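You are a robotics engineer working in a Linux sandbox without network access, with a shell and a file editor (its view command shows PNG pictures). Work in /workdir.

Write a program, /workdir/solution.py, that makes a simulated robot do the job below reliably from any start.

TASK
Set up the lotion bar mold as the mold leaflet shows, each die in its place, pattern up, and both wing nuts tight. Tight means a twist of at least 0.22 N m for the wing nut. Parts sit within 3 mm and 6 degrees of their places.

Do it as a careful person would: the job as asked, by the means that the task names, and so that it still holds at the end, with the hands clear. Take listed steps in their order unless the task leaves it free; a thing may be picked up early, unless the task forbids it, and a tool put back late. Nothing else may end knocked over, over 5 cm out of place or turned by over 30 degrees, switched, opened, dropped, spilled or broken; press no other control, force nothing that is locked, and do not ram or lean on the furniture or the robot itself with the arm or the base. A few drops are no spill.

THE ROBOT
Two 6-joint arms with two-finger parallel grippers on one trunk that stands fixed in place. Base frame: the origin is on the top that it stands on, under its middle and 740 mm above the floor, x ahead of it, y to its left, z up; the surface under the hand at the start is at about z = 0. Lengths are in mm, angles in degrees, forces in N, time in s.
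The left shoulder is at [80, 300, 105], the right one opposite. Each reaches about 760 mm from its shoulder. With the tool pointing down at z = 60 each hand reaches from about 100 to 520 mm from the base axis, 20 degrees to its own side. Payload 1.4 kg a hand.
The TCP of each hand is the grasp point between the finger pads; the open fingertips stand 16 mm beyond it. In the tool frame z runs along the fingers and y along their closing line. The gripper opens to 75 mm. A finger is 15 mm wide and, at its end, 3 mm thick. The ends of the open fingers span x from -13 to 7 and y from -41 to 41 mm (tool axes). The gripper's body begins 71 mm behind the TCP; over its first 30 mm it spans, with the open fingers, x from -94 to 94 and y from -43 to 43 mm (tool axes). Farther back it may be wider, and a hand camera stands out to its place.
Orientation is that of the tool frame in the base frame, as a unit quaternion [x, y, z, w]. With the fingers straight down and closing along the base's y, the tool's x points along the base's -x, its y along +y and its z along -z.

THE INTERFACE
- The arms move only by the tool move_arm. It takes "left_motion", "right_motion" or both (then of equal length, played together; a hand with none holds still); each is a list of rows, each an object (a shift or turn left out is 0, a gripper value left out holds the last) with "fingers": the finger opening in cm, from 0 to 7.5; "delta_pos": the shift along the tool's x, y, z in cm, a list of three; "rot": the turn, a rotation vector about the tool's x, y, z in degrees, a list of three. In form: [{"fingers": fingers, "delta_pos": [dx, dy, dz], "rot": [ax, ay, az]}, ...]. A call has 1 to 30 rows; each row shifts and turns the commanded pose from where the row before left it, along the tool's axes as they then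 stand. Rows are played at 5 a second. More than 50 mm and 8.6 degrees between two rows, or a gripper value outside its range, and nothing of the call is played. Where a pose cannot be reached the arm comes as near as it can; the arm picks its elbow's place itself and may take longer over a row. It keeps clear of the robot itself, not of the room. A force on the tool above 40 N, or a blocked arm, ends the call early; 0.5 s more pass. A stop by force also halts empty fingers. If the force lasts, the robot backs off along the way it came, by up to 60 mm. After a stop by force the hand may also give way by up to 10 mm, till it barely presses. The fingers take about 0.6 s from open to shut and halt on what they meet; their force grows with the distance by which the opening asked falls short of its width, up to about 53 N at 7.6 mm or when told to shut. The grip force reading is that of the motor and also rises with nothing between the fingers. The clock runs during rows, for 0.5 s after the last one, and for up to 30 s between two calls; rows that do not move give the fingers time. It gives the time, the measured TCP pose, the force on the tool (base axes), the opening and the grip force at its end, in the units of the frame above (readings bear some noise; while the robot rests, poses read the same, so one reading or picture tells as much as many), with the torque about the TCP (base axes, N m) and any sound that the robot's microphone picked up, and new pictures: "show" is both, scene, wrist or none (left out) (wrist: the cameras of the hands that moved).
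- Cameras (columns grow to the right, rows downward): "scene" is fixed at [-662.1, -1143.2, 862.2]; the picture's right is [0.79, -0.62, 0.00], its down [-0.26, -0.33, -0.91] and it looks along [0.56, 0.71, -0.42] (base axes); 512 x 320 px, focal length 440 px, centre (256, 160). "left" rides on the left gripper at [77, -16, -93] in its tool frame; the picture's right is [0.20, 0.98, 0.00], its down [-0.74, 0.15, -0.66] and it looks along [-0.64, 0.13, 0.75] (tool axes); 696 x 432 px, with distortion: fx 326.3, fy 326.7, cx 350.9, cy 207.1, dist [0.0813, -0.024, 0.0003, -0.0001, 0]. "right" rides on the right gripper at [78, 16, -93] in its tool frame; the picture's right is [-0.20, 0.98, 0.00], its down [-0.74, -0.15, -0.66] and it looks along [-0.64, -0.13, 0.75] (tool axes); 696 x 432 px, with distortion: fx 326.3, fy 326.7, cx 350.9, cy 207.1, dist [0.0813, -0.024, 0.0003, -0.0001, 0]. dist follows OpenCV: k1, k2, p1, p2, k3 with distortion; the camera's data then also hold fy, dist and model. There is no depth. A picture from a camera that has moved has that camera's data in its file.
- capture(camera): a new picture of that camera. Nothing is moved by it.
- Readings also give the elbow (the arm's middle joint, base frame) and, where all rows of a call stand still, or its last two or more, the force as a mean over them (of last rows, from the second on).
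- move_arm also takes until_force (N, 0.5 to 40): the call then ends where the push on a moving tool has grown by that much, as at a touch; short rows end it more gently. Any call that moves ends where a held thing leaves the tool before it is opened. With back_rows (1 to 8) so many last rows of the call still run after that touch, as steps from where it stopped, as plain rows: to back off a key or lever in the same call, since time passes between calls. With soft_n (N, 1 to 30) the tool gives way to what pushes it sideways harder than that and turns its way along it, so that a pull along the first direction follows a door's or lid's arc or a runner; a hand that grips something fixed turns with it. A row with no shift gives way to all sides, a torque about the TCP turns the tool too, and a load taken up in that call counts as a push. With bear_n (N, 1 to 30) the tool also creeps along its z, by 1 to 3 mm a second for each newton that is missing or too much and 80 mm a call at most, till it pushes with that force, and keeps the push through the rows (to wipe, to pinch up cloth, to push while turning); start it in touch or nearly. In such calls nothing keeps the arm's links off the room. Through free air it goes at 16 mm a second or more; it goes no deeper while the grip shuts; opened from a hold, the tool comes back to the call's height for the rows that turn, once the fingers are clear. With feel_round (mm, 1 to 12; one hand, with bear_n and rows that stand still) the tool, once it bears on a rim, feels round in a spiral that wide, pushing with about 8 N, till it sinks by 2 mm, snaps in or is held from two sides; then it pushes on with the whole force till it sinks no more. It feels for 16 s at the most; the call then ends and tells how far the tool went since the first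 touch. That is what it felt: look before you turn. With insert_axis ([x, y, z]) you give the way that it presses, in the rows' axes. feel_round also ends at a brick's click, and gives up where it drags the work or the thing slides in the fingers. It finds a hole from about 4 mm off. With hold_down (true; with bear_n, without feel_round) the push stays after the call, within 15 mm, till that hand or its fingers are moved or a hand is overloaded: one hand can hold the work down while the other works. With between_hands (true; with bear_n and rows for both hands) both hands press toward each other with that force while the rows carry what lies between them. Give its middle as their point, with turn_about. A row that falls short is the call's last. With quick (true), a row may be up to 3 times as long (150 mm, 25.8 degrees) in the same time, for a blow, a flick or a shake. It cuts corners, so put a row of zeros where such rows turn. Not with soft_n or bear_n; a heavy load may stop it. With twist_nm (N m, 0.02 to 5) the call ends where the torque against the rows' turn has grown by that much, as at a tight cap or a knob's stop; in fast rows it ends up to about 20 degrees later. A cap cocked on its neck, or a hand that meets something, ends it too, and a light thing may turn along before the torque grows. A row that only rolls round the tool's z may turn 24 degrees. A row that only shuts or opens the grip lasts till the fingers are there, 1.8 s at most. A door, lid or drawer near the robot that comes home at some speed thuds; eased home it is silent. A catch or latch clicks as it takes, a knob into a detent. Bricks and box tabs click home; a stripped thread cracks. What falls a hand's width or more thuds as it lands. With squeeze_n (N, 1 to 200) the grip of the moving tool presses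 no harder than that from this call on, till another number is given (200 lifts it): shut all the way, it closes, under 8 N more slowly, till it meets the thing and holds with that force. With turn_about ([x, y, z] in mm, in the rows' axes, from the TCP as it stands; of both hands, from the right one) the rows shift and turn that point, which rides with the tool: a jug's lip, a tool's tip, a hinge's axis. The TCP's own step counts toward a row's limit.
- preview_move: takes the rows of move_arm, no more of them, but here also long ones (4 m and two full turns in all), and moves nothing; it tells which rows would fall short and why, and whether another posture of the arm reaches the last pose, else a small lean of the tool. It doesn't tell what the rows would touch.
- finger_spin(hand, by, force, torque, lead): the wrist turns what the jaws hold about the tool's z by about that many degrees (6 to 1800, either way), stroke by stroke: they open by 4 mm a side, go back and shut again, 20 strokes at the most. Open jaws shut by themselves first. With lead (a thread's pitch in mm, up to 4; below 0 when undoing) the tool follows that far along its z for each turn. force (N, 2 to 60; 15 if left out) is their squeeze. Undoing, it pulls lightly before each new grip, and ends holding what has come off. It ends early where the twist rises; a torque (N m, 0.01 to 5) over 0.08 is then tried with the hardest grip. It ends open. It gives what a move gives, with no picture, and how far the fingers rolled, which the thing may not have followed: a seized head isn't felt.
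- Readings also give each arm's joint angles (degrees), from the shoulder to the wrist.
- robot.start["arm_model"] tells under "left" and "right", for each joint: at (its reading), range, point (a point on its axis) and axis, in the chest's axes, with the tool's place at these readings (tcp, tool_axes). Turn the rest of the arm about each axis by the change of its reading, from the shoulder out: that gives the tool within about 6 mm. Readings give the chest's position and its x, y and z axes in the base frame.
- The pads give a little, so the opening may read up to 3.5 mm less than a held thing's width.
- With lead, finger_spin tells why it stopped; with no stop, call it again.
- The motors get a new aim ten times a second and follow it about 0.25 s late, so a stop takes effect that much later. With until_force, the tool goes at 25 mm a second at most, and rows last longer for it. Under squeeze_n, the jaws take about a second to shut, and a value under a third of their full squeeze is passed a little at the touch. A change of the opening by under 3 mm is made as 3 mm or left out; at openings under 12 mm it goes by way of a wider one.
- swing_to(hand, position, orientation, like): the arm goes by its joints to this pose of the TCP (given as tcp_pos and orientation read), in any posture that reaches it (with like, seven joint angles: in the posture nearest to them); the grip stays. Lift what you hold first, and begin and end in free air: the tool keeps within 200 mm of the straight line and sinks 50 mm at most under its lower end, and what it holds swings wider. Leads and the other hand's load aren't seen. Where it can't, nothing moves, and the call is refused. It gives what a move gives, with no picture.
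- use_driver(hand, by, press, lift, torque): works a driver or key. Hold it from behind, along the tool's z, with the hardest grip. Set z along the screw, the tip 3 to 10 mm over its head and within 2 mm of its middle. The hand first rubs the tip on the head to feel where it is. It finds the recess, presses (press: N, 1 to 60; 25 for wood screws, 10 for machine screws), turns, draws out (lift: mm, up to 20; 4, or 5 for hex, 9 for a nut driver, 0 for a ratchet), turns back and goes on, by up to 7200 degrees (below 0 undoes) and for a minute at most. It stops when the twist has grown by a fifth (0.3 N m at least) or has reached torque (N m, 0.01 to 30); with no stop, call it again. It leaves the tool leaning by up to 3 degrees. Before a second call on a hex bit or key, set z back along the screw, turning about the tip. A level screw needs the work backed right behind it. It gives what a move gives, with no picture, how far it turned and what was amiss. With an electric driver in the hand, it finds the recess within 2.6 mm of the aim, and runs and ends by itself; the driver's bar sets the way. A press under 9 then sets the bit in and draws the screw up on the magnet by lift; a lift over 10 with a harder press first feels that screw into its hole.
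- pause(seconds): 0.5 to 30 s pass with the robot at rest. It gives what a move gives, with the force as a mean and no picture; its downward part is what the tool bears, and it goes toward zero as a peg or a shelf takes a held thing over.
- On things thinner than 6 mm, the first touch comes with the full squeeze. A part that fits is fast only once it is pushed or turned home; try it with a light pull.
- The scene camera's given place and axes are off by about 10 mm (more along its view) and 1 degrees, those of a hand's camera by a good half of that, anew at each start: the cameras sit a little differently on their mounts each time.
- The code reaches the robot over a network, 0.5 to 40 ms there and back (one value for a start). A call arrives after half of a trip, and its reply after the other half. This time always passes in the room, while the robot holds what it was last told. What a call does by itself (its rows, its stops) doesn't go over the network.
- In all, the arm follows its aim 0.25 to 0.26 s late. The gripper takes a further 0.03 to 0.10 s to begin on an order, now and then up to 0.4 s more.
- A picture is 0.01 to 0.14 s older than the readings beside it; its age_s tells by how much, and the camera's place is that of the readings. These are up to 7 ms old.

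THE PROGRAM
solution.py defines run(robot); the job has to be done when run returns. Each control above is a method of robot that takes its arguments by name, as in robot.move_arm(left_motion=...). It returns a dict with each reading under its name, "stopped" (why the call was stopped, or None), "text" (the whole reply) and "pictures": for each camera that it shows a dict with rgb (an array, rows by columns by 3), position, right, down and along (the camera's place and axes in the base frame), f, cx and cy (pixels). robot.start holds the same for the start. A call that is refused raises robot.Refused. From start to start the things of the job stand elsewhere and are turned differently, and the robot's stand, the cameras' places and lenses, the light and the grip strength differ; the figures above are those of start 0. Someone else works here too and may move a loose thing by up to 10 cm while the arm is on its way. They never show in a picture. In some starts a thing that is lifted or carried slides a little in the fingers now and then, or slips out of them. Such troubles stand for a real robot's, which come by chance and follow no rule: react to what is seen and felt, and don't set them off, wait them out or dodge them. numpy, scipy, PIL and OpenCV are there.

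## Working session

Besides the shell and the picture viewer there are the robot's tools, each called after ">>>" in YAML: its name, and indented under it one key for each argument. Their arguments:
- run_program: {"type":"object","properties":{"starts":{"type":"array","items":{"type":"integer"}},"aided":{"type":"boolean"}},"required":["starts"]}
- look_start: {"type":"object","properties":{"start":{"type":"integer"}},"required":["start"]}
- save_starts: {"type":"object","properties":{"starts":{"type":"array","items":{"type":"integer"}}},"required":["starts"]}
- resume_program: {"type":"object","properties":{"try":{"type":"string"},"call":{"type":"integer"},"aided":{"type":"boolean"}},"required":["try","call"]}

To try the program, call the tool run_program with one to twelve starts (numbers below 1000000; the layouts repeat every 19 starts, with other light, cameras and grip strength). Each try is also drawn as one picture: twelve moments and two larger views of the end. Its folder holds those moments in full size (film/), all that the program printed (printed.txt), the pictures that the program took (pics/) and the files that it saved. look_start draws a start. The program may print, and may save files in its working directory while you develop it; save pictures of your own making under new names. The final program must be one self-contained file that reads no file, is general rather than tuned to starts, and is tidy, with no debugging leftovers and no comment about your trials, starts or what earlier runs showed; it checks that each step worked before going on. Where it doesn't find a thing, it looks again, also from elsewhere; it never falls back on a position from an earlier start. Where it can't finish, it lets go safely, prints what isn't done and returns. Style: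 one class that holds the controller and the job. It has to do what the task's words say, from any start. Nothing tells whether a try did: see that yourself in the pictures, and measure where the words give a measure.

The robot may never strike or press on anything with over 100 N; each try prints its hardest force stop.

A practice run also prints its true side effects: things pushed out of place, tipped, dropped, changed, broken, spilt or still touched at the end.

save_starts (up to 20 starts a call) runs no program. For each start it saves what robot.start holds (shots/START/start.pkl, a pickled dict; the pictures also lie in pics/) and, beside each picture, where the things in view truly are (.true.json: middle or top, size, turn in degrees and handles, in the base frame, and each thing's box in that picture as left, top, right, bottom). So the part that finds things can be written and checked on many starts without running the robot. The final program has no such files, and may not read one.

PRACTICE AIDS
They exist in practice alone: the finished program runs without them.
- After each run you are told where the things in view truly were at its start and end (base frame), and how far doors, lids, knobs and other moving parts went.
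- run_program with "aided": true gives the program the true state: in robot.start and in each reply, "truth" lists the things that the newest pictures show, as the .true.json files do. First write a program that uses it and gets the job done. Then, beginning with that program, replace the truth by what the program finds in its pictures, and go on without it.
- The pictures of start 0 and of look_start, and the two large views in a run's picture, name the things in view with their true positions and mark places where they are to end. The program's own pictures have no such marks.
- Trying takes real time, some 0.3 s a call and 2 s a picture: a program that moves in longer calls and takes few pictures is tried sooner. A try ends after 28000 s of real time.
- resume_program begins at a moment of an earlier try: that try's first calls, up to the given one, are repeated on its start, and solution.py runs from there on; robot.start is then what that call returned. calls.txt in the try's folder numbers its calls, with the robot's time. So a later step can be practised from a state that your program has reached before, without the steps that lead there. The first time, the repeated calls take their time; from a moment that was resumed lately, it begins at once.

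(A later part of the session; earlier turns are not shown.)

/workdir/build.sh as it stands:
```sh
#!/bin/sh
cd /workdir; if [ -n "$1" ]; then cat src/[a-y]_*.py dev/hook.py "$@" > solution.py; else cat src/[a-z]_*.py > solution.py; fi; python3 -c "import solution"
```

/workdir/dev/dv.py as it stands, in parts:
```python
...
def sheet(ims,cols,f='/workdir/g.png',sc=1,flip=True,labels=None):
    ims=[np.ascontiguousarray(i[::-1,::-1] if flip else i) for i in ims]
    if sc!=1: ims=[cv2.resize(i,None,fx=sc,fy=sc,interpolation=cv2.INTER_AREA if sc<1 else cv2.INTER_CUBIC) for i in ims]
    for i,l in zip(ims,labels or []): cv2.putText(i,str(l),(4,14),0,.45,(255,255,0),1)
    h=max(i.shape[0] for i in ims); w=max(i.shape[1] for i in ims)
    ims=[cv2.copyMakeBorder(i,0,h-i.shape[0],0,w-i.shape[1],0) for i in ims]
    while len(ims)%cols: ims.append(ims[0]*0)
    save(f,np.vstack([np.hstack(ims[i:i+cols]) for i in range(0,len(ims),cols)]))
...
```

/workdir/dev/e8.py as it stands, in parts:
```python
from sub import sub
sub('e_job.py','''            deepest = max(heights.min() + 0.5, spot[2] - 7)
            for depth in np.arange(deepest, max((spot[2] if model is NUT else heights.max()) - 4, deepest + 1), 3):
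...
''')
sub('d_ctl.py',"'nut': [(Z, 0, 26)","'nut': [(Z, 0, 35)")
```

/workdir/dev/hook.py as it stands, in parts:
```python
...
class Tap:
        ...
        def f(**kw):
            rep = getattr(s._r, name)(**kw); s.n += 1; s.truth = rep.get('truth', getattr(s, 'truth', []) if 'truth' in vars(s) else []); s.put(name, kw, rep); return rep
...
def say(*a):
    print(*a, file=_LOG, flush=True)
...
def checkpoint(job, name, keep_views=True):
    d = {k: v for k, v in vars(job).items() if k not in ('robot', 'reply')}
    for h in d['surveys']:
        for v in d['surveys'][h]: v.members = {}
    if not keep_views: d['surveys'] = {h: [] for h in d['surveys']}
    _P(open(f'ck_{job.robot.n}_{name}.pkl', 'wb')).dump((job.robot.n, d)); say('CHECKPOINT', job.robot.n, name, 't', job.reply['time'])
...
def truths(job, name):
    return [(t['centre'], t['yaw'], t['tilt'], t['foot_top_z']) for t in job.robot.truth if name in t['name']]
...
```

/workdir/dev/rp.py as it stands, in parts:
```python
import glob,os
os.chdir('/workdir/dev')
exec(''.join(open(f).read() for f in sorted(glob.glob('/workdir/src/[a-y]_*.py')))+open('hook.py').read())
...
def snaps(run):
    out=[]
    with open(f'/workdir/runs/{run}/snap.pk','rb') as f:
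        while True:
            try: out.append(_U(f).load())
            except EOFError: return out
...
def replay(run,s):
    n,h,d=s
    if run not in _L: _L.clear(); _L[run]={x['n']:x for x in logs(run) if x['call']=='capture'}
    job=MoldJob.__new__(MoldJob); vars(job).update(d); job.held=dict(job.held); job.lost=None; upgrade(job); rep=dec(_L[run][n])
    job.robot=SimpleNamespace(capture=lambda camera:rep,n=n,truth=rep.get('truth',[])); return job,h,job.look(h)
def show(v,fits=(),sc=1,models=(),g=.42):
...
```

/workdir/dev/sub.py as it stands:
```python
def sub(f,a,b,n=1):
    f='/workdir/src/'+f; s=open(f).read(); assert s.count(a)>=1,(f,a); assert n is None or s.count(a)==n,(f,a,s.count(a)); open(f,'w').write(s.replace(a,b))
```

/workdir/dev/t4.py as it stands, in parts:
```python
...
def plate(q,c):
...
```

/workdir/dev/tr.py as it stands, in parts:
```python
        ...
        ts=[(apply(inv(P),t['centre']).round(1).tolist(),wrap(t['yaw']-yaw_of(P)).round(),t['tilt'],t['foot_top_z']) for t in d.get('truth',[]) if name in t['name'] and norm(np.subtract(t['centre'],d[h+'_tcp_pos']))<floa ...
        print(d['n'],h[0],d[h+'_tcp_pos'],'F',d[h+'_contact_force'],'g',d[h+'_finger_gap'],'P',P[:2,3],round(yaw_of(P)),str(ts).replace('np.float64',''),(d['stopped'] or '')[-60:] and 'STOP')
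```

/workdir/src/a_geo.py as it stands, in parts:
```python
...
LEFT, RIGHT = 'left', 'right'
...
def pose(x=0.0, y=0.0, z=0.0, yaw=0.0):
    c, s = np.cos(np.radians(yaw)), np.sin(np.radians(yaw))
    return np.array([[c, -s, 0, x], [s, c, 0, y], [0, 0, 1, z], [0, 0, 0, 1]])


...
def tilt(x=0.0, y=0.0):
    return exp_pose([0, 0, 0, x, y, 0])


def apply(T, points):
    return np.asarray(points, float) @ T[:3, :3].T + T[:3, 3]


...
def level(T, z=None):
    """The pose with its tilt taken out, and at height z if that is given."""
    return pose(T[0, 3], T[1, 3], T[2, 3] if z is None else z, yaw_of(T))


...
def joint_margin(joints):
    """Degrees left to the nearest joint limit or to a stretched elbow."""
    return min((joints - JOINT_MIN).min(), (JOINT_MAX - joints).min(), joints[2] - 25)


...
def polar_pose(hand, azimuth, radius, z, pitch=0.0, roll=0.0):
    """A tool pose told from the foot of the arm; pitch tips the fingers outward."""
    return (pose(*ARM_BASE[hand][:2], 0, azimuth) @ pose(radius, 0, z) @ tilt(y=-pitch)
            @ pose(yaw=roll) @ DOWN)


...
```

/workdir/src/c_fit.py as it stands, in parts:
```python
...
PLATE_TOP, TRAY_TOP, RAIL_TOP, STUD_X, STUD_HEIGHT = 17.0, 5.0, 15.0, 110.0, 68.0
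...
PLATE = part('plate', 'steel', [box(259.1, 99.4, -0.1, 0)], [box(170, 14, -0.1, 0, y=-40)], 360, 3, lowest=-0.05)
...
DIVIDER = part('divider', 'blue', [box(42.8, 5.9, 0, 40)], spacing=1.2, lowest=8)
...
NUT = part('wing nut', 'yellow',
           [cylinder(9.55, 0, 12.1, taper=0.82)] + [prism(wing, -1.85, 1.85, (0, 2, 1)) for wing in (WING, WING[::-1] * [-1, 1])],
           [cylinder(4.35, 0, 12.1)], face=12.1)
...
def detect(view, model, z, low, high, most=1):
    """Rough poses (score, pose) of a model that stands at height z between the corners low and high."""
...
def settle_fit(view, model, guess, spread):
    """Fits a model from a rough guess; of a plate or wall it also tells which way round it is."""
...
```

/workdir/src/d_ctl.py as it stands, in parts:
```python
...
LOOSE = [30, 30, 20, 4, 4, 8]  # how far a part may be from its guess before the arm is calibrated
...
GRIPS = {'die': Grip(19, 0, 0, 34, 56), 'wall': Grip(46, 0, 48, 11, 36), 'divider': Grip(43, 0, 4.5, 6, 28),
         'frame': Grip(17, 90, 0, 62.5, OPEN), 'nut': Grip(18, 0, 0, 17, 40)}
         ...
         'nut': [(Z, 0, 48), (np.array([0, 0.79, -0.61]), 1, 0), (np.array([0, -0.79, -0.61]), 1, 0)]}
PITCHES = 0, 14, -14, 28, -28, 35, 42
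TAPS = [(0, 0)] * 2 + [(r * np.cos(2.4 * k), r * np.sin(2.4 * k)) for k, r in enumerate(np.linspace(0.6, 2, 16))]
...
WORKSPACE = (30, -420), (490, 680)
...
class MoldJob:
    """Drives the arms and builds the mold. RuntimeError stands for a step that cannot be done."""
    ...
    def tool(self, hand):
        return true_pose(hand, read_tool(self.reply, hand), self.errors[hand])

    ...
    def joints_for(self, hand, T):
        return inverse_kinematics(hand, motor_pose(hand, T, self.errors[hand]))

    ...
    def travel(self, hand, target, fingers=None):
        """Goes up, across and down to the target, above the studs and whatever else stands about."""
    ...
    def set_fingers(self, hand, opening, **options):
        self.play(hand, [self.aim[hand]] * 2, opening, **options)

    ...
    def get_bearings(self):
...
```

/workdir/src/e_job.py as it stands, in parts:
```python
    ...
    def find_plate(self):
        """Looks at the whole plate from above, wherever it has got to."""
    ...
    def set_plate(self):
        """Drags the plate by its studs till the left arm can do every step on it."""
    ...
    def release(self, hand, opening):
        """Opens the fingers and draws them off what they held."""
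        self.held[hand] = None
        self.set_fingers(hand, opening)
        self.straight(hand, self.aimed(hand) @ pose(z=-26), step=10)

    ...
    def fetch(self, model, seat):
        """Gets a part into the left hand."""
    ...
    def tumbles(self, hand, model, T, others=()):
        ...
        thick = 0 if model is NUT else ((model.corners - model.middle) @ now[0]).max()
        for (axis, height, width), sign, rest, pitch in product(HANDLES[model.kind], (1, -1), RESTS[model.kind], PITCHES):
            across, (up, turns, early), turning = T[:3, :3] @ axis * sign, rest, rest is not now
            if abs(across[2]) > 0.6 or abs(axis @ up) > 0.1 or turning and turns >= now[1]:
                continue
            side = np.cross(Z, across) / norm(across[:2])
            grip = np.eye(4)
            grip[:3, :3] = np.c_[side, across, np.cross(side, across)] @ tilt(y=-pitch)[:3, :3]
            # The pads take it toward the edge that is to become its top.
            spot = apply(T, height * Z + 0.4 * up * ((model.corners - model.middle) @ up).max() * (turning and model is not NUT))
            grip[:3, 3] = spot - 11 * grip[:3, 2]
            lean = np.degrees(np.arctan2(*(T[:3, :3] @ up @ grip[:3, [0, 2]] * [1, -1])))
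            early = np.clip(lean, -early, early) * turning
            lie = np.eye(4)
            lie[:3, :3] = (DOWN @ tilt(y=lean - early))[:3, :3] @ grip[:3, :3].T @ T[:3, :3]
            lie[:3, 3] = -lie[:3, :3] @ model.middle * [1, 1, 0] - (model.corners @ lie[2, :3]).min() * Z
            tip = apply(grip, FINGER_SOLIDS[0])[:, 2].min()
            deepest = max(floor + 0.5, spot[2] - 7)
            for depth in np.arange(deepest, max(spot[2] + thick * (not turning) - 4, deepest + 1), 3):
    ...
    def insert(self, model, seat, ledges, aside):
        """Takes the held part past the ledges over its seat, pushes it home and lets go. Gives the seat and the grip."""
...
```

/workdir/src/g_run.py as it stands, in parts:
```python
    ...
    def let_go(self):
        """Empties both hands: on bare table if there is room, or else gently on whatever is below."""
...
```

```bash
cd /workdir/dev && cat > /tmp/ed.py <<'EOF'
import sys; sys.path.insert(0,'/workdir/dev')
from sub import sub
sub('d_ctl.py',"PITCHES = 0, 14","OFF_CENTRE = {'die': 0.4, 'divider': 0.7, 'nut': 0}  # to turn it, it is gripped so far toward its coming top\nPITCHES = 0, 14")
sub('e_job.py',"""            # The pads take it toward the edge that is to become its top.
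            spot = apply(T, height * Z + 0.4 * up * ((model.corners - model.middle) @ up).max() * (turning and model is not NUT))
""","""            spot = apply(T, height * Z + turning * OFF_CENTRE[model.kind] * ((model.corners - model.middle) @ up).max() * up)
""")
EOF
python3 /tmp/ed.py; timeout 200 python3 t1.py '035_start24/ck_227_drop.pkl' | cut -c1-150 | sed -n 7,20p; ls x4.py; cd ..; ./build.sh dev/x4.py
```

```text
   left 0 turns 0 w 34 pitch 28 -> -29 up [0.54 0.   0.84] at [251.61 201.74] tip z 17.0 12.4 t 0.8
divider [0. 1. 0.] (330, -200, 10, 5)
   right 0 turns 1 w 42.8 pitch 0 -> 0 up [0. 1. 0.] at [194.37 -12.52] tip z 5.5 0.5 t 0.5
   left 0 turns 0 w 42.8 pitch -42 -> 44 up [-0.    0.07 -1.  ] at [180.81 126.13] tip z 0.5 5.4 t 1.3
divider [0. 1. 0.] (140, 20, 100, 0)
   left 0 turns 1 w 40 pitch 0 -> 0 up [-0.  1.  0.] at [240.34 186.4 ] tip z 0.5 0.5 t 1.8
   left 0 turns 0 w 42.8 pitch -42 -> 44 up [-0.    0.07 -1.  ] at [180.81 126.13] tip z 0.5 5.4 t 2.6
divider [1. 0. 0.] (140, 20, 100, 0)
   left 0 turns 0 w 6 pitch -42 -> 44 up [ 0.07  0.   -1.  ] at [180.14 126.39] tip z 14.4 6.4 t 0.9
wing nut [ 0.    0.79 -0.61] (140, 20, 100, 0)
   left 0 turns 1 w 41 pitch 0 -> 0 up [-0.    0.79 -0.61] at [216.6  159.79] tip z 0.5 0.5 t 3.8
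   left 0 turns 0 w 41 pitch -42 -> 38 up [-0.    0.74  0.67] at [179.26 117.38] tip z 0.5 2.8 t 4.5
wing nut [ 0.   -0.79 -0.61] (300, -250, 0, 5)
   right 0 turns 1 w 41 pitch 0 -> 0 up [ 0.   -0.79 -0.61] at [216.48 -14.95] tip z 5.5 0.5 t 0.9
x4.py
```

>>> resume_program:
  try: "035_start24"
  call: 164
  aided: true

```text
start 24: the program ran to its end; ended at 284 s after 26 calls; force stops 0; side effects: mold honeycomb is still touched; picture: runs/036_start24/film.png
truly, at the start (base frame, mm): mold plate middle [314.0, 98.0, 43.0], turned 47.0 degrees; honeycomb die middle [240.0, -208.0, 12.0], turned -87.0 degrees; flower die middle [244.0, -296.0, 12.0], turned -87.0 degrees; leaf die middle [236.0, -120.0, 12.0], turned -87.0 degrees; grooved side wall middle [253.0, 411.0, 28.0], turned -90.0 degrees; grooved side wall middle [323.0, 411.0, 28.0], turned -90.0 degrees; divider middle [396.0, -102.0, 25.0], turned -87.0 degrees; divider middle [399.0, -168.0, 25.0], turned -87.0 degrees; divider middle [402.0, -234.0, 25.0], turned -87.0 degrees; divider middle [405.0, -300.0, 25.0], turned -87.0 degrees; clamp frame middle [413.0, 412.0, 19.0], turned -90.0 degrees; wing nut middle [313.0, -155.0, 16.0], turned -87.0 degrees; wing nut middle [318.0, -255.0, 16.0], turned -87.0 degrees; mold wall tray middle [338.0, 411.0, 8.0], turned -90.0 degrees; mold die tray middle [320.0, -205.0, 7.0], turned -87.0 degrees; mold leaflet middle [600.0, 336.0, 133.0], turned -90.0 degrees
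truly, at the end (base frame, mm): mold plate middle [362.0, 127.0, 43.0], turned 56.0 degrees; honeycomb die middle [189.0, 484.0, 142.0], turned -176.0 degrees; flower die middle [244.0, -296.0, 12.0], turned -87.0 degrees; leaf die middle [236.0, -120.0, 12.0], turned -87.0 degrees; grooved side wall middle [253.0, 411.0, 28.0], turned -90.0 degrees; grooved side wall middle [323.0, 411.0, 28.0], turned -90.0 degrees; divider middle [396.0, -102.0, 25.0], turned -87.0 degrees; divider middle [399.0, -168.0, 25.0], turned -87.0 degrees; divider middle [402.0, -234.0, 25.0], turned -87.0 degrees; divider middle [405.0, -300.0, 25.0], turned -87.0 degrees; clamp frame middle [413.0, 412.0, 19.0], turned -90.0 degrees; wing nut middle [313.0, -155.0, 16.0], turned -87.0 degrees; wing nut middle [318.0, -255.0, 16.0], turned -87.0 degrees; mold die tray middle [320.0, -205.0, 7.0], turned -87.0 degrees; mold wall tray middle [338.0, 411.0, 8.0], turned -90.0 degrees; stick leaflet middle [637.0, -120.0, 133.0], turned -90.0 degrees
FAILED
```

>>> resume_program:
  try: "035_start24"
  call: 227
  aided: true

```text
start 24: the program ran to its end; ended at 361 s after 24 calls; force stops 0; side effects: mold honeycomb is still touched; picture: runs/037_start24/film.png
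truly, at the start (base frame, mm): mold plate middle [314.0, 98.0, 43.0], turned 47.0 degrees; honeycomb die middle [240.0, -208.0, 12.0], turned -87.0 degrees; flower die middle [244.0, -296.0, 12.0], turned -87.0 degrees; leaf die middle [236.0, -120.0, 12.0], turned -87.0 degrees; grooved side wall middle [253.0, 411.0, 28.0], turned -90.0 degrees; grooved side wall middle [323.0, 411.0, 28.0], turned -90.0 degrees; divider middle [396.0, -102.0, 25.0], turned -87.0 degrees; divider middle [399.0, -168.0, 25.0], turned -87.0 degrees; divider middle [402.0, -234.0, 25.0], turned -87.0 degrees; divider middle [405.0, -300.0, 25.0], turned -87.0 degrees; clamp frame middle [413.0, 412.0, 19.0], turned -90.0 degrees; wing nut middle [313.0, -155.0, 16.0], turned -87.0 degrees; wing nut middle [318.0, -255.0, 16.0], turned -87.0 degrees; mold wall tray middle [338.0, 411.0, 8.0], turned -90.0 degrees; mold die tray middle [320.0, -205.0, 7.0], turned -87.0 degrees; mold leaflet middle [600.0, 336.0, 133.0], turned -90.0 degrees
truly, at the end (base frame, mm): mold plate middle [362.0, 127.0, 43.0], turned 56.0 degrees; honeycomb die middle [190.0, 484.0, 153.0], turned -176.0 degrees; flower die middle [244.0, -296.0, 12.0], turned -87.0 degrees; leaf die middle [236.0, -120.0, 12.0], turned -87.0 degrees; grooved side wall middle [253.0, 411.0, 28.0], turned -90.0 degrees; grooved side wall middle [323.0, 411.0, 28.0], turned -90.0 degrees; divider middle [396.0, -102.0, 25.0], turned -87.0 degrees; divider middle [399.0, -168.0, 25.0], turned -87.0 degrees; divider middle [402.0, -234.0, 25.0], turned -87.0 degrees; divider middle [405.0, -300.0, 25.0], turned -87.0 degrees; clamp frame middle [413.0, 412.0, 19.0], turned -90.0 degrees; wing nut middle [313.0, -155.0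, 16.0], turned -87.0 degrees; wing nut middle [318.0, -255.0, 16.0], turned -87.0 degrees; mold die tray middle [320.0, -205.0, 7.0], turned -87.0 degrees; mold wall tray middle [338.0, 411.0, 8.0], turned -90.0 degrees; stick leaflet middle [637.0, -120.0, 133.0], turned -90.0 degrees
FAILED
```

```bash
cd /workdir; for r in 036 037; do sed 's/np.float64//g; s/\(\.[0-9][0-9]\)[0-9]*/\1/g' runs/${r}_start24/dev.txt | cut -c1-170 | tail -22; echo; done; sed -n '140,146p;222,232p' runs/035_start24/calls.txt | cut -c1-100
```

```text
   pocket [0, np.float32(0.42)]
at part n 244 pos [166.56  30.66  18.5 ] lag [ 1.06 -0.31  0.5  -0.03  0.54  0.11] F [ 0.6 -1.8  1.2] M [ 0.03  0.   -0.03] gap 56.1 0.1 
gripped n 245 pos [166.71  31.14  18.02] lag [ 1.45  0.01  0.98  0.19  0.25 -0.06] F [ 0.8 -0.7  0.6] M [0. 0. 0.] gap 33.7 55.4 
   held fresh 1.0 1.0 [-1.24  0.13 -0.03 -0.02 -0.26 -0.03] 33.7
   held  0.96 0.94 [-0.09  0.07  0.33 -0.02  0.25 -0.02] 33.7
FETCHED 248
HALT 251 left None [('left hand out of reach, approached as far as the arm can', 'row 10 (row 10: joint 6 at its end (1 is at the shoulder); short by 9.0 mm and 5.0 degre
HALT 253 left None [('left hand out of reach, approached as far as the arm can', 'row 1 (row 1: joint 6 at its end (1 is at the shoulder); short by 11.0 mm and 6.0 degree
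Traceback (most recent call last):
  File "solution.py", line 1818, in run
    try: f(Tap(robot))
         ~^^^^^^^^^^^^
  File "solution.py", line 1844, in run
    job.find_plate(); job.fetch(*steps[0][:2]); say('FETCHED', robot.n); stow(steps[0][0])
                                                                         ~~~~^^^^^^^^^^^^^
  File "solution.py", line 1843, in stow
    job.travel(LEFT, pose(130, 500, 0, 30) @ pose(0, 50 * (model is NUT) - 50 * (model is DIVIDER)) @ inv(job.held[LEFT][1])); job.release(LEFT, 60)
    ~~~~~~~~~~^^^^^^^^^^^^^^^^^^^^^^^^^^^^^^^^^^^^^^^^^^^^^^^^^^^^^^^^^^^^^^^^^^^^^^^^^^^^^^^^^^^^^^^^^^^^^^^^^^^^^^^^^^^^^^^
  File "solution.py", line 801, in travel
    raise RuntimeError(f'the {hand} hand is blocked on its way')
RuntimeError: the left hand is blocked on its way


   pocket [0, np.float32(0.38)]
at part n 242 pos [167.61  30.15  18.62] lag [ 0.12 -0.    0.38  0.04  0.21  0.08] F [ 1.1 -0.9  0.1] M [0.05 0.   0.  ] gap 56.1 0.1 
gripped n 243 pos [167.91  30.37  18.73] lag [ 0.21  0.36  0.27 -0.16 -0.07  0.09] F [-1.1  0.5  0.5] M [0.03 0.   0.01] gap 33.7 54.8 
   held fresh 0.97 1.0 [-0.88  0.29  0.48 -0.04 -0.08 -0.03] 33.7
   held  1.0 1.0 [-0.08 -0.02  0.28 -0.    0.2  -0.12] 33.7
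FETCHED 246
HALT 249 left None [('left hand out of reach, approached as far as the arm can', 'row 10 (row 10: joint 6 at its end (1 is at the shoulder); short by 12.0 mm and 6.0 degr
HALT 251 left None [('left hand out of reach, approached as far as the arm can', 'row 1 (row 1: joint 6 at its end (1 is at the shoulder); short by 10.0 mm and 5.0 degree
Traceback (most recent call last):
  File "solution.py", line 1818, in run
    try: f(Tap(robot))
         ~^^^^^^^^^^^^
  File "solution.py", line 1844, in run
    job.find_plate(); job.fetch(*steps[0][:2]); say('FETCHED', robot.n); stow(steps[0][0])
                                                                         ~~~~^^^^^^^^^^^^^
  File "solution.py", line 1843, in stow
    job.travel(LEFT, pose(130, 500, 0, 30) @ pose(0, 50 * (model is NUT) - 50 * (model is DIVIDER)) @ inv(job.held[LEFT][1])); job.release(LEFT, 60)
    ~~~~~~~~~~^^^^^^^^^^^^^^^^^^^^^^^^^^^^^^^^^^^^^^^^^^^^^^^^^^^^^^^^^^^^^^^^^^^^^^^^^^^^^^^^^^^^^^^^^^^^^^^^^^^^^^^^^^^^^^^
  File "solution.py", line 801, in travel
    raise RuntimeError(f'the {hand} hand is blocked on its way')
RuntimeError: the left hand is blocked on its way


140 211.3 s move_arm
141 212.2 s move_arm
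142 213.5 s move_arm
143 215.0 s pause
144 215.9 s move_arm
145 222.5 s move_arm
146 224.2 s move_arm
222 322.6 s capture
223 324.0 s move_arm
224 327.1 s move_arm
225 327.9 s move_arm
226 329.2 s move_arm
227 330.7 s pause
228 331.4 s move_arm
229 334.7 s move_arm
230 334.7 s capture
231 336.5 s move_arm
232 336.5 s capture
```

```bash
cd /workdir/dev && cat > x4.py <<'EOF'
@guarded
def run(robot):
    job = MoldJob(robot); job.get_bearings(); job.set_plate()
    steps = job.steps(('yellow', 'pink', 'green'))
    def stow(model):
        job.travel(LEFT, polar_pose(LEFT, 80, 180 + 50 * (model is NUT) + 100 * (model is DIVIDER), GRIPS[model.kind].height + 4)); job.release(LEFT, 60)
    for step, ways in (steps[1], (85, 'plate', -70)), (steps[5], (50, 'plate')), (steps[10], (60, 'plate')):
        model, seat = step[:2]
        say('=====', model.name); job.fetch(model, seat)
        for where in ways:
            try:
                if where == 'plate': job.travel(LEFT, max((T @ inv(job.held[LEFT][1]) for T in job.ways(model, pose(-25, 10, 85) @ level(seat, 0) @ tilt(x=20))), key=lambda T: joint_margin(job.joints_for(LEFT, T))))
                elif where > 0: job.travel(LEFT, polar_pose(LEFT, -68, 330, 110, where))
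                else: job.travel(LEFT, polar_pose(LEFT, -68, 300, 110, 45, where))
                job.held[LEFT] = None; job.set_fingers(LEFT, 75); robot.pause(seconds=1); job.lost = job.tool(LEFT)
                say('DROPPED', where, robot.n, [t for t in truths(job, model.kind) if t[2]]); checkpoint(job, 'drop', False)
                for k in range(3):
                    try: job.find_plate(); job.fetch(model, seat); say('FETCHED', robot.n); break
                    except RuntimeError as e:
                        say('TROUBLE', robot.n, e); job.let_go()
                        if k == 2: raise
            except RuntimeError as e:
                say('ERROR', robot.n, e); job.let_go(); job.lost = None; break
        if job.held[LEFT]: stow(model)
EOF
cd ..; ./build.sh dev/x4.py
```

```text
(no output)
```

>>> run_program:
  starts: [25,26,21]
  aided: true

```text
start 25: the program ran to its end; ended at 1169 s after 736 calls; force stops 0; side effects: none; picture: runs/038_start25/film.png
truly, at the start (base frame, mm): mold plate middle [291.0, 124.0, 43.0], turned 19.0 degrees; honeycomb die middle [205.0, -248.0, 12.0], turned -94.0 degrees; flower die middle [199.0, -336.0, 12.0], turned -94.0 degrees; grooved side wall middle [194.0, 445.0, 28.0], turned -88.0 degrees; grooved side wall middle [264.0, 448.0, 28.0], turned -88.0 degrees; divider middle [371.0, -160.0, 25.0], turned -94.0 degrees; divider middle [367.0, -226.0, 25.0], turned -94.0 degrees; divider middle [362.0, -292.0, 25.0], turned -94.0 degrees; divider middle [358.0, -358.0, 25.0], turned -94.0 degrees; clamp frame middle [354.0, 451.0, 19.0], turned -88.0 degrees; wing nut middle [283.0, -203.0, 16.0], turned -94.0 degrees; wing nut middle [276.0, -303.0, 16.0], turned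 -94.0 degrees; mold leaflet middle [575.0, 326.0, 133.0], turned -91.0 degrees; mold die tray middle [285.0, -253.0, 7.0], turned -94.0 degrees; mold wall tray middle [279.0, 448.0, 8.0], turned -88.0 degrees; stick leaflet middle [587.0, -120.0, 133.0], turned -90.0 degrees
truly, at the end (base frame, mm): mold plate middle [319.0, 158.0, 43.0], turned 54.0 degrees; honeycomb die middle [205.0, -248.0, 12.0], turned -94.0 degrees; leaf die middle [211.0, -160.0, 12.0], turned -94.0 degrees; grooved side wall middle [194.0, 445.0, 28.0], turned -88.0 degrees; grooved side wall middle [264.0, 448.0, 28.0], turned -88.0 degrees; divider middle [372.0, -160.0, 25.0], turned -94.0 degrees; divider middle [367.0, -226.0, 25.0], turned -94.0 degrees; divider middle [174.0, -48.0, 3.0], turned -70.0 degrees; divider middle [358.0, -358.0, 25.0], turned -94.0 degrees; clamp frame middle [354.0, 451.0, 19.0], turned -88.0 degrees; wing nut middle [107.0, 526.0, 11.0], turned 81.0 degrees; wing nut middle [220.0, -74.0, 11.0], turned 112.0 degrees; mold die tray middle [285.0, -254.0, 7.0], turned -94.0 degrees; mold wall tray middle [279.0, 448.0, 8.0], turned -88.0 degrees; stick leaflet middle [587.0, -120.0, 133.0], turned -90.0 degrees

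start 26: the program ran to its end; ended at 2476 s after 1518 calls; force stops 0; side effects: none; picture: runs/038_start26/film.png
truly, at the start (base frame, mm): mold plate middle [291.0, 100.0, 43.0], turned -97.0 degrees; honeycomb die middle [237.0, -229.0, 12.0], turned -84.0 degrees; flower die middle [247.0, -317.0, 12.0], turned -84.0 degrees; leaf die middle [227.0, -142.0, 12.0], turned -84.0 degrees; grooved side wall middle [274.0, 474.0, 28.0], turned -103.0 degrees; grooved side wall middle [342.0, 458.0, 28.0], turned -103.0 degrees; divider middle [385.0, -113.0, 25.0], turned -84.0 degrees; divider middle [392.0, -179.0, 25.0], turned -84.0 degrees; divider middle [400.0, -244.0, 25.0], turned -84.0 degrees; divider middle [407.0, -310.0, 25.0], turned -84.0 degrees; clamp frame middle [430.0, 437.0, 19.0], turned -103.0 degrees; wing nut middle [306.0, -171.0, 16.0], turned -84.0 degrees; wing nut middle [317.0, -271.0, 16.0], turned -84.0 degrees; mold die tray middle [317.0, -220.0, 7.0], turned -84.0 degrees; mold wall tray middle [357.0, 454.0, 8.0], turned -103.0 degrees; mold leaflet middle [637.0, 330.0, 133.0], turned -90.0 degrees
truly, at the end (base frame, mm): mold plate middle [341.0, 152.0, 43.0], turned -110.0 degrees; honeycomb die middle [237.0, -229.0, 12.0], turned -84.0 degrees; flower die middle [86.0, 476.0, 7.0], turned 82.0 degrees; leaf die middle [209.0, -166.0, 12.0], turned -81.0 degrees; grooved side wall middle [274.0, 474.0, 28.0], turned -103.0 degrees; grooved side wall middle [342.0, 458.0, 28.0], turned -103.0 degrees; divider middle [385.0, -113.0, 25.0], turned -84.0 degrees; divider middle [392.0, -179.0, 25.0], turned -84.0 degrees; divider middle [440.0, 44.0, 3.0], turned 1.0 degrees; divider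 middle [106.0, 586.0, 20.0], turned 171.0 degrees; clamp frame middle [430.0, 438.0, 19.0], turned -103.0 degrees; wing nut middle [405.0, 302.0, 16.0], turned 162.0 degrees; wing nut middle [180.0, 138.0, 8.0], turned -11.0 degrees; mold die tray middle [316.0, -220.0, 7.0], turned -84.0 degrees; mold wall tray middle [357.0, 454.0, 8.0], turned -103.0 degrees; stick leaflet middle [637.0, -120.0, 133.0], turned -90.0 degrees

start 21: the program ran to its end; ended at 121 s after 68 calls; force stops 0; side effects: none; picture: runs/038_start21/film.png
truly, at the start (base frame, mm): mold plate middle [371.0, 74.0, 43.0], turned 169.0 degrees; honeycomb die middle [238.0, -203.0, 12.0], turned -104.0 degrees; flower die middle [216.0, -288.0, 12.0], turned -104.0 degrees; leaf die middle [259.0, -118.0, 12.0], turned -104.0 degrees; grooved side wall middle [249.0, 430.0, 28.0], turned -91.0 degrees; grooved side wall middle [319.0, 429.0, 28.0], turned -91.0 degrees; divider middle [417.0, -147.0, 25.0], turned -104.0 degrees; divider middle [401.0, -211.0, 25.0], turned -104.0 degrees; divider middle [384.0, -275.0, 25.0], turned -104.0 degrees; divider middle [368.0, -339.0, 25.0], turned -104.0 degrees; clamp frame middle [409.0, 427.0, 19.0], turned -91.0 degrees; wing nut middle [323.0, -173.0, 16.0], turned -104.0 degrees; wing nut middle [298.0, -270.0, 16.0], turned -104.0 degrees; mold die tray middle [315.0, -223.0, 7.0], turned -104.0 degrees; mold wall tray middle [334.0, 429.0, 8.0], turned -91.0 degrees; mold leaflet middle [629.0, 339.0, 133.0], turned -90.0 degrees
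truly, at the end (base frame, mm): mold plate middle [371.0, 74.0, 43.0], turned 169.0 degrees; honeycomb die middle [238.0, -203.0, 12.0], turned -104.0 degrees; flower die middle [216.0, -288.0, 12.0], turned -104.0 degrees; leaf die middle [259.0, -118.0, 12.0], turned -104.0 degrees; grooved side wall middle [249.0, 430.0, 28.0], turned -91.0 degrees; grooved side wall middle [319.0, 429.0, 28.0], turned -91.0 degrees; divider middle [417.0, -147.0, 25.0], turned -104.0 degrees; divider middle [401.0, -211.0, 25.0], turned -104.0 degrees; divider middle [384.0, -275.0, 25.0], turned -104.0 degrees; divider middle [368.0, -339.0, 25.0], turned -104.0 degrees; clamp frame middle [409.0, 427.0, 19.0], turned -91.0 degrees; wing nut middle [323.0, -173.0, 16.0], turned -104.0 degrees; mold wall tray middle [334.0, 429.0, 8.0], turned -91.0 degrees; mold die tray middle [315.0, -223.0, 7.0], turned -104.0 degrees; mold leaflet middle [629.0, 339.0, 133.0], turned -90.0 degrees; stick leaflet middle [637.0, -120.0, 133.0], turned -90.0 degrees
FAILED
```

```bash
cd /workdir; for r in 25 26 21; do echo "## $r"; sed 's/np.float64//g; s/\(\.[0-9][0-9]\)[0-9]*/\1/g' runs/038_start$r/dev.txt | grep "MATCH\|=====\|DROPPED\|STRAY\|tumble\|FETCHED\|TROUBLE\|ERROR\|HALT\|Error\|locate" | cut -c1-150; done
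```

```text
## 25
MATCH 0 0.97 0.94 [-6.69 -3.29 -5.42]
===== pink die
DROPPED 85 151 []
FETCHED 169
DROPPED plate 173 []
   locate [0.0] [222.34 201.02   9.4 ] [-0.03  0.11  0.99]
FETCHED 203
DROPPED -70 209 []
   locate [(0.64)] [120.83  66.78   8.32] [ 0.02  0.16 -0.99]
STRAY 220 left [120.78  67.25   7.12] [-0.06  0.24 -0.97] []
  tumble 1 [-0.57  0.06 -0.82] [ 0.49 -0.   -0.87] [ 0.    0.98 -0.21] 48
HALT 247 left None [('left hand out of reach, approached as far as the arm can', 'row 3 (row 3: joint 4 at its end (1 is at the shoulder); short by 4.
   locate [(0.71)] [180.42  20.76   8.27] [-0.04 -0.18 -0.98]
STRAY 256 left [179.85  20.83   6.25] [ 0.03 -0.02 -1.  ] []
  tumble 1 [-0.67 -0.03 -0.74] [ 0.6 -0.  -0.8] [ 0.    0.98 -0.21] 48
   locate [(0.48)] [271.04 -40.13  18.59] [-0.12  0.93 -0.35]
   locate [(0.46)] [271.02 -40.01  18.13] [-0.11  0.93 -0.35]
   locate [(0.5)] [271.   -40.19  18.58] [-0.12  0.92 -0.36]
   locate [(0.9)] [275.7  -35.61  16.73] [-0.02 -1.   -0.06]
STRAY 370 left [273.9  -35.79  18.78] [-0.   -1.    0.01] [([285.0, -35.0, 17.0], 130.0, 90, [0.0, 35.0])]
  tumble 0 [-0.47 -0.   -0.88] [ 0.48 -0.   -0.88] [-0.   -0.54  0.84] 48
FETCHED 406
===== divider
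DROPPED 50 461 [([164.0, -23.0, 3.0], 98.0, 90, [0.0, 6.0])]
   locate [(0.67), (0.75)] [154.9  -23.68   5.25] [-0.27  0.96 -0.  ]
STRAY 472 left [154.64 -23.7    2.81] [-0.01  1.   -0.01] [([164.0, -23.0, 3.0], 98.0, 90, [0.0, 6.0])]
  tumble 0 [-0.67 -0.01 -0.74] [ 0.69 -0.   -0.73] [-0.    0.07 -1.  ] 42.8
TROUBLE 482 there is no room to set the divider down
HALT 483 left stopped in row 11 (left hand): the force on the tool changed by as much as was asked; the commanded pose now lies on the row's line, as 
   locate [(0.71), (0.77)] [157.63 -29.89   5.14] [-0.26  0.96 -0.  ]
STRAY 496 left [157.41 -29.78   2.29] [-0.02  1.   -0.01] [([167.0, -29.0, 3.0], -70.0, 90, [0.0, 6.0])]
  tumble 0 [-0.67 -0.02 -0.74] [ 0.69 -0.   -0.73] [ 0.    0.07 -1.  ] 42.8
TROUBLE 506 there is no room to set the divider down
HALT 507 left stopped in row 12 (left hand): the force on the tool changed by as much as was asked; the commanded pose now lies on the row's line, as 
   locate [(0.66), (0.77)] [161.08 -38.19   5.19] [-0.27  0.96 -0.  ]
STRAY 520 left [160.96 -38.31   2.7 ] [-0.03  1.   -0.02] [([171.0, -37.0, 3.0], 115.0, 90, [0.0, 6.0])]
  tumble 0 [-0.67 -0.03 -0.74] [ 0.68 -0.   -0.73] [-0.    0.07 -1.  ] 42.8
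TROUBLE 530 there is no room to set the divider down
HALT 531 left stopped in row 12 (left hand): the force on the tool changed by as much as was asked; the commanded pose now lies on the row's line, as 
ERROR 533 there is no room to set the divider down
===== wing nut
DROPPED 60 582 [([220.0, -74.0, 11.0], 112.0, 180, [0.0, 21.0])]
   locate [(0.39)] [211.   -70.76  17.98] [ 0.61 -0.78 -0.13]
FETCHED 631
DROPPED plate 635 [([183.0, 11.0, 9.0], -71.0, 90, [0.0, 18.0]), ([220.0, -74.0, 11.0], 112.0, 180, [0.0, 21.0])]
   locate [(0.72)] [171.99  11.11  11.74] [ 0.1  -0.97 -0.23]
STRAY 645 left [172.46  10.54   9.31] [ 0.01 -1.    0.02] [([183.0, 11.0, 9.0], -71.0, 90, [0.0, 18.0]), ([220.0, -74.0, 11.0], 112.0, 180, [0.0, 21.0
  tumble 1 [-0.47 -0.01 -0.88] [ 0.19  0.   -0.98] [-0.   -0.79 -0.61] 41
   locate [(0.78)] [378.33  67.38  11.82] [ 0.39 -0.92 -0.06]
STRAY 677 left [378.58  67.3    9.54] [ 0.32 -0.95  0.01] [([390.0, 67.0, 9.0], 132.0, 90, [-7.0, 24.0]), ([220.0, -74.0, 11.0], 112.0, 180, [0.0, 21.
  tumble 0 [ 0.23 -0.32 -0.92] [-0.46 -0.   -0.89] [-0.   -0.74  0.67] 41
HALT 689 left None [('left hand out of reach, approached as far as the arm can', 'row 3 (row 3: joint 4 at its end (1 is at the shoulder); short by 7.
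FETCHED 730
## 26
MATCH 0 0.99 0.68 [18.48 -9.93 -0.89]
===== pink die
DROPPED 85 123 [([168.0, 37.0, 7.0], -75.0, 180, [0.0, 14.0])]
   locate [(0.96)] [169.41  38.06   4.53] [-0.01 -0.03  1.  ]
STRAY 135 left [169.11  38.56   4.11] [ 0.    0.02 -1.  ] [([168.0, 37.0, 7.0], -75.0, 180, [0.0, 14.0])]
  tumble 1 [-0.67  0.02 -0.74] [ 0.63 -0.   -0.78] [ 0.99 -0.   -0.16] 34
HALT 157 left None [('left hand out of reach, approached as far as the arm can', 'row 3 (row 3: joint 4 at its end (1 is at the shoulder); short by 10
   locate [(0.68)] [207.98 177.91   4.78] [-0.01 -0.05 -1.  ]
STRAY 166 left [207.63 177.87   3.1 ] [-0.02 -0.03 -1.  ] []
  tumble 1 [-0.57  0.03 -0.82] [ 0.71 -0.   -0.71] [-0.99  0.   -0.16] 34
   locate [(0.87)] [212.82 176.09   4.51] [-0.   -0.05  1.  ]
STRAY 199 left [213.01 176.17   3.29] [ 0.    0.03 -1.  ] []
  tumble 1 [ 0.47 -0.03 -0.88] [-0.8 -0.  -0.6] [ 0.99  0.   -0.16] 34
TROUBLE 210 there is no room to set the pink die down
HALT 211 left stopped in row 12 (left hand): the force on the tool changed by as much as was asked; the commanded pose now lies on the row's line, as 
   locate [(0.64)] [212.01 176.76   5.17] [ 0.   -0.09 -1.  ]
STRAY 224 left [212.3  176.48   2.96] [-0.   -0.13 -0.99] []
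  tumble 2 [ 0.  0. -1.] [ 0.13 -0.   -0.99] [-0. -0. -1.] 48
   locate [(0.69)] [180.27 125.53   5.43] [ 0.   -0.1  -0.99]
STRAY 255 left [180.14 125.54   3.02] [ 0.03  0.01 -1.  ] [([179.0, 125.0, 7.0], -145.0, 180, [0.0, 14.0])]
  tumble 1 [ 0.47 -0.01 -0.88] [-0.78 -0.   -0.63] [ 0.99  0.   -0.16] 34
TROUBLE 265 there is no room to set the pink die down
HALT 266 left stopped in row 12 (left hand): the force on the tool changed by as much as was asked; the commanded pose now lies on the row's line, as 
   locate [(0.71)] [179.38 128.65   6.18] [ 0.01 -0.14 -0.99]
STRAY 279 left [179.21 128.67   3.83] [ 0.03 -0.01 -1.  ] []
  tumble 1 [-0.57 -0.01 -0.82] [ 0.7  -0.   -0.72] [ 0.99 -0.   -0.16] 34
   locate [(0.77)] [206.76 150.56  20.52] [ 1.   -0.02 -0.02]
STRAY 308 left [205.9  149.94  21.16] [ 1. -0.  0.] [([205.0, 149.0, 24.0], 66.0, 90, [0.0, 48.0])]
  tumble 0 [-0.47 -0.   -0.88] [ 0.48  0.   -0.88] [0.54 0.   0.84] 34
FETCHED 349
DROPPED plate 353 []
FETCHED 398
DROPPED -70 403 []
   locate [(0.91)] [124.33 -20.57   5.01] [0.   0.08 1.  ]
STRAY 414 left [123.92 -20.45   4.89] [ 0.  0. -1.] []
  tumble 1 [-0.67 -0.   -0.74] [ 0.59 -0.   -0.81] [ 0.    0.98 -0.21] 48
   locate [(0.37)] [182.2  125.3   26.52] [-1.    0.03  0.04]
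   locate [(0.49)] [182.98 121.08  17.43] [ 0.04 -0.95  0.31]
   locate [(0.32)] [182.27 125.36  26.76] [-1.    0.02  0.05]
   locate [(0.34)] [182.15 125.11  27.56] [-1.    0.05  0.05]
   locate [(0.49)] [180.57 131.3   15.88] [-0.    0.94 -0.35]
   locate [(0.47)] [180.84 131.17  15.48] [-0.01  0.94 -0.35]
   locate [(0.49)] [182.73 121.02  17.97] [ 0.05 -0.95  0.32]
   locate [(0.41)] [182.05 125.25  27.52] [-1.    0.04  0.05]
TROUBLE 661 the pink die cannot be picked up
   locate [(0.42)] [182.19 125.16  27.16] [-1.    0.05  0.05]
   locate [(0.36)] [180.38 131.15  27.54] [-0.96  0.16  0.22]
   locate [(0.37)] [182.01 125.17  26.55] [-1.    0.05  0.05]
   locate [(0.35)] [180.01 130.82  27.26] [-0.97  0.12  0.22]
   locate [(0.33)] [181.72 124.8   26.65] [-1.    0.06  0.06]
   locate [(0.4)] [182.56 124.99  26.67] [-1.    0.03  0.06]
   locate [(0.36)] [180.33 131.51  26.09] [-0.1  -0.94  0.34]
   locate [(0.39)] [180.45 131.24  26.32] [-0.11 -0.94  0.34]
TROUBLE 887 the pink die cannot be picked up
   locate [(0.39)] [182.36 124.81  27.01] [-1.    0.03  0.06]
   locate [(0.45)] [182.16 125.29  27.23] [-1.    0.05  0.06]
   locate [(0.35)] [180.42 130.94  26.56] [-0.08 -0.94  0.34]
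   locate [(0.35)] [180.4  130.83  26.59] [-0.08 -0.94  0.33]
   locate [(0.36)] [180.42 131.46  26.49] [-0.09 -0.94  0.33]
   locate [(0.31)] [180.55 131.15  26.78] [-0.09 -0.94  0.32]
   locate [(0.31)] [180.5  131.21  26.87] [-0.09 -0.94  0.33]
   locate [(0.68)] [182.05 126.62  14.3 ] [-0.01  1.   -0.02]
STRAY 1093 left [182.22 126.13  14.4 ] [-0. -1.  0.] [([182.0, 125.0, 17.0], 15.0, 90, [0.0, 35.0])]
  tumble 0 [-0.47 -0.   -0.88] [ 0.48 -0.   -0.88] [ 0.   -0.54  0.84] 48
HALT 1098 left None [('left hand out of reach, approached as far as the arm can', "row 1 (row 1: the arm would meet the robot's body; short by 4.0 mm 
HALT 1099 left None [('left hand out of reach, approached as far as the arm can', "row 1 (row 1: the arm would meet the robot's body; short by 4.0 mm 
HALT 1100 left None [('left hand out of reach, approached as far as the arm can', "row 1 (row 1: the arm would meet the robot's body; short by 4.0 mm 
HALT 1104 left None [('left hand out of reach, approached as far as the arm can', "row 4 (row 4: the arm would meet the robot's body; short by 5.0 mm 
FETCHED 1131
===== divider
DROPPED 50 1181 [([168.0, 30.0, 20.0], 23.0, 180, [0.0, 40.0])]
FETCHED 1199
DROPPED plate 1204 [([440.0, 44.0, 3.0], 1.0, 90, [0.0, 6.0])]
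   locate [(0.97), (0.73)] [439.39  42.99   2.3 ] [ 0.03 -0.99  0.1 ]
STRAY 1220 left [438.83  43.11   3.  ] [ 0.01 -1.    0.02] [([440.0, 44.0, 3.0], 1.0, 90, [0.0, 6.0])]
TROUBLE 1220 the divider lies where no hand can grip it
FETCHED 1266
===== wing nut
DROPPED 60 1316 [([212.0, -82.0, 13.0], 106.0, 171, [-1.0, 27.0])]
   locate [(0.72)] [212.46 -82.58  12.07] [-0.23  0.14 -0.96]
STRAY 1330 right [211.1  -82.44  12.5 ] [-0.13 -0.   -0.99] [([212.0, -82.0, 13.0], 106.0, 171, [-1.0, 27.0])]
  tumble 1 [-0.57 -0.13 -0.81] [ 0.29  0.   -0.96] [ 0.   -0.79 -0.61] 41
   locate [(0.75)] [213.58 -10.15   6.05] [-0.12  0.87 -0.47]
STRAY 1361 left [213.45  -9.9    8.19] [-0.02  0.8  -0.6 ] [([213.0, -12.0, 8.0], 79.0, 128, [-5.0, 22.0])]
  tumble 0 [-0.67  0.02 -0.74] [ 0.6 -0.  -0.8] [0.   0.74 0.67] 41
   locate [(0.68)] [180.99 138.77   3.95] [-0.01 -0.83 -0.56]
STRAY 1391 left [181.07 138.51   5.02] [ 0.06 -0.8  -0.6 ] [([180.0, 138.0, 8.0], -11.0, 128, [-5.0, 22.0])]
TROUBLE 1391 the wing nut lies where no hand can grip it
FETCHED 1444
DROPPED plate 1448 [([405.0, 302.0, 16.0], 162.0, 180, [5.0, 26.0]), ([180.0, 138.0, 8.0], -11.0, 128, [-5.0, 22.0])]
   locate [(0.69)] [404.14 300.76  17.11] [-0.07  0.01 -1.  ]
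STRAY 1458 left [405.19 300.35  14.09] [ 0.01 -0.   -1.  ] [([405.0, 302.0, 16.0], 162.0, 180, [5.0, 26.0]), ([180.0, 138.0, 8.0], -11.0, 128, [-5.0, 
TROUBLE 1458 the wing nut lies where no hand can grip it
   locate [(0.68)] [181.1  138.76   3.97] [-0.01 -0.83 -0.56]
STRAY 1488 left [181.11 138.4    4.72] [ 0.07 -0.8  -0.6 ] [([405.0, 302.0, 16.0], 162.0, 180, [5.0, 26.0]), ([180.0, 138.0, 8.0], -11.0, 128, [-5.0, 
TROUBLE 1488 the wing nut lies where no hand can grip it
   locate [(0.71)] [181.05 138.96   4.42] [-0.03 -0.82 -0.58]
STRAY 1518 left [180.88 138.74   5.74] [ 0.06 -0.79 -0.61] [([405.0, 302.0, 16.0], 162.0, 180, [5.0, 26.0]), ([180.0, 138.0, 8.0], -11.0, 128, [-5.0, 
TROUBLE 1518 the wing nut lies where no hand can grip it
ERROR 1518 the wing nut lies where no hand can grip it
## 21
    raise RuntimeError('the right hand does not find the plate')
RuntimeError: the right hand does not find the plate
```

```bash
cd /workdir/dev && cat > a_.py <<'EOF'
from rp import *
import rp; rp.say=lambda *a:None
run='038_start21'
S=snaps(run); ims=[]
for s in S[-3:]:
    job,h,v=replay(run,s)
    d=detect(v,PLATE,PLATE_TOP,*WORKSPACE,most=3); fs=[settle_fit(v,PLATE,g,LOOSE) for _,g in d]
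    print(s[0],h,job.plate[:2,3],[(round(a,2),g[:2,3].round(),round(f.quality,2),round(f.seen,2),f.pose[:3,3].round()) for (a,g),f in zip(d,fs)])
    ims.append(show(v,models=[(PLATE,job.plate)]))
sheet(ims,2)
EOF
python3 a_.py
```

```text
64 right [366.15  74.06] [(0.79, array([382.,  80.]), np.float64(0.66), np.float64(0.85), array([383.,  80.,  18.])), (0.24, array([378., 520.]), np.float64(0.44), np.float64(0.27), array([381., 520.,  17.])), (0.23, array([402., 330.]), np.float64(0.0), np.float64(0.12), array([402., 330.,  17.]))]
66 right [366.15  74.06] [(0.82, array([385.,  80.]), np.float64(0.65), np.float64(0.94), array([384.,  80.,  18.])), (0.23, array([320., 522.]), np.float64(0.48), np.float64(0.34), array([317., 517.,  11.])), (0.12, array([ 468., -238.]), np.float64(0.4), np.float64(0.28), array([ 423., -205.,   35.]))]
68 right [366.15  74.06] [(0.69, array([380.,  80.]), np.float64(0.66), np.float64(0.83), array([381.,  80.,  18.])), (0.18, array([ 55., 538.]), 0.0, 0.0, array([ 55., 538.,  17.])), (0.11, array([335., 130.]), np.float64(0.02), np.float64(1.0), array([333., 132.,  -6.]))]
```

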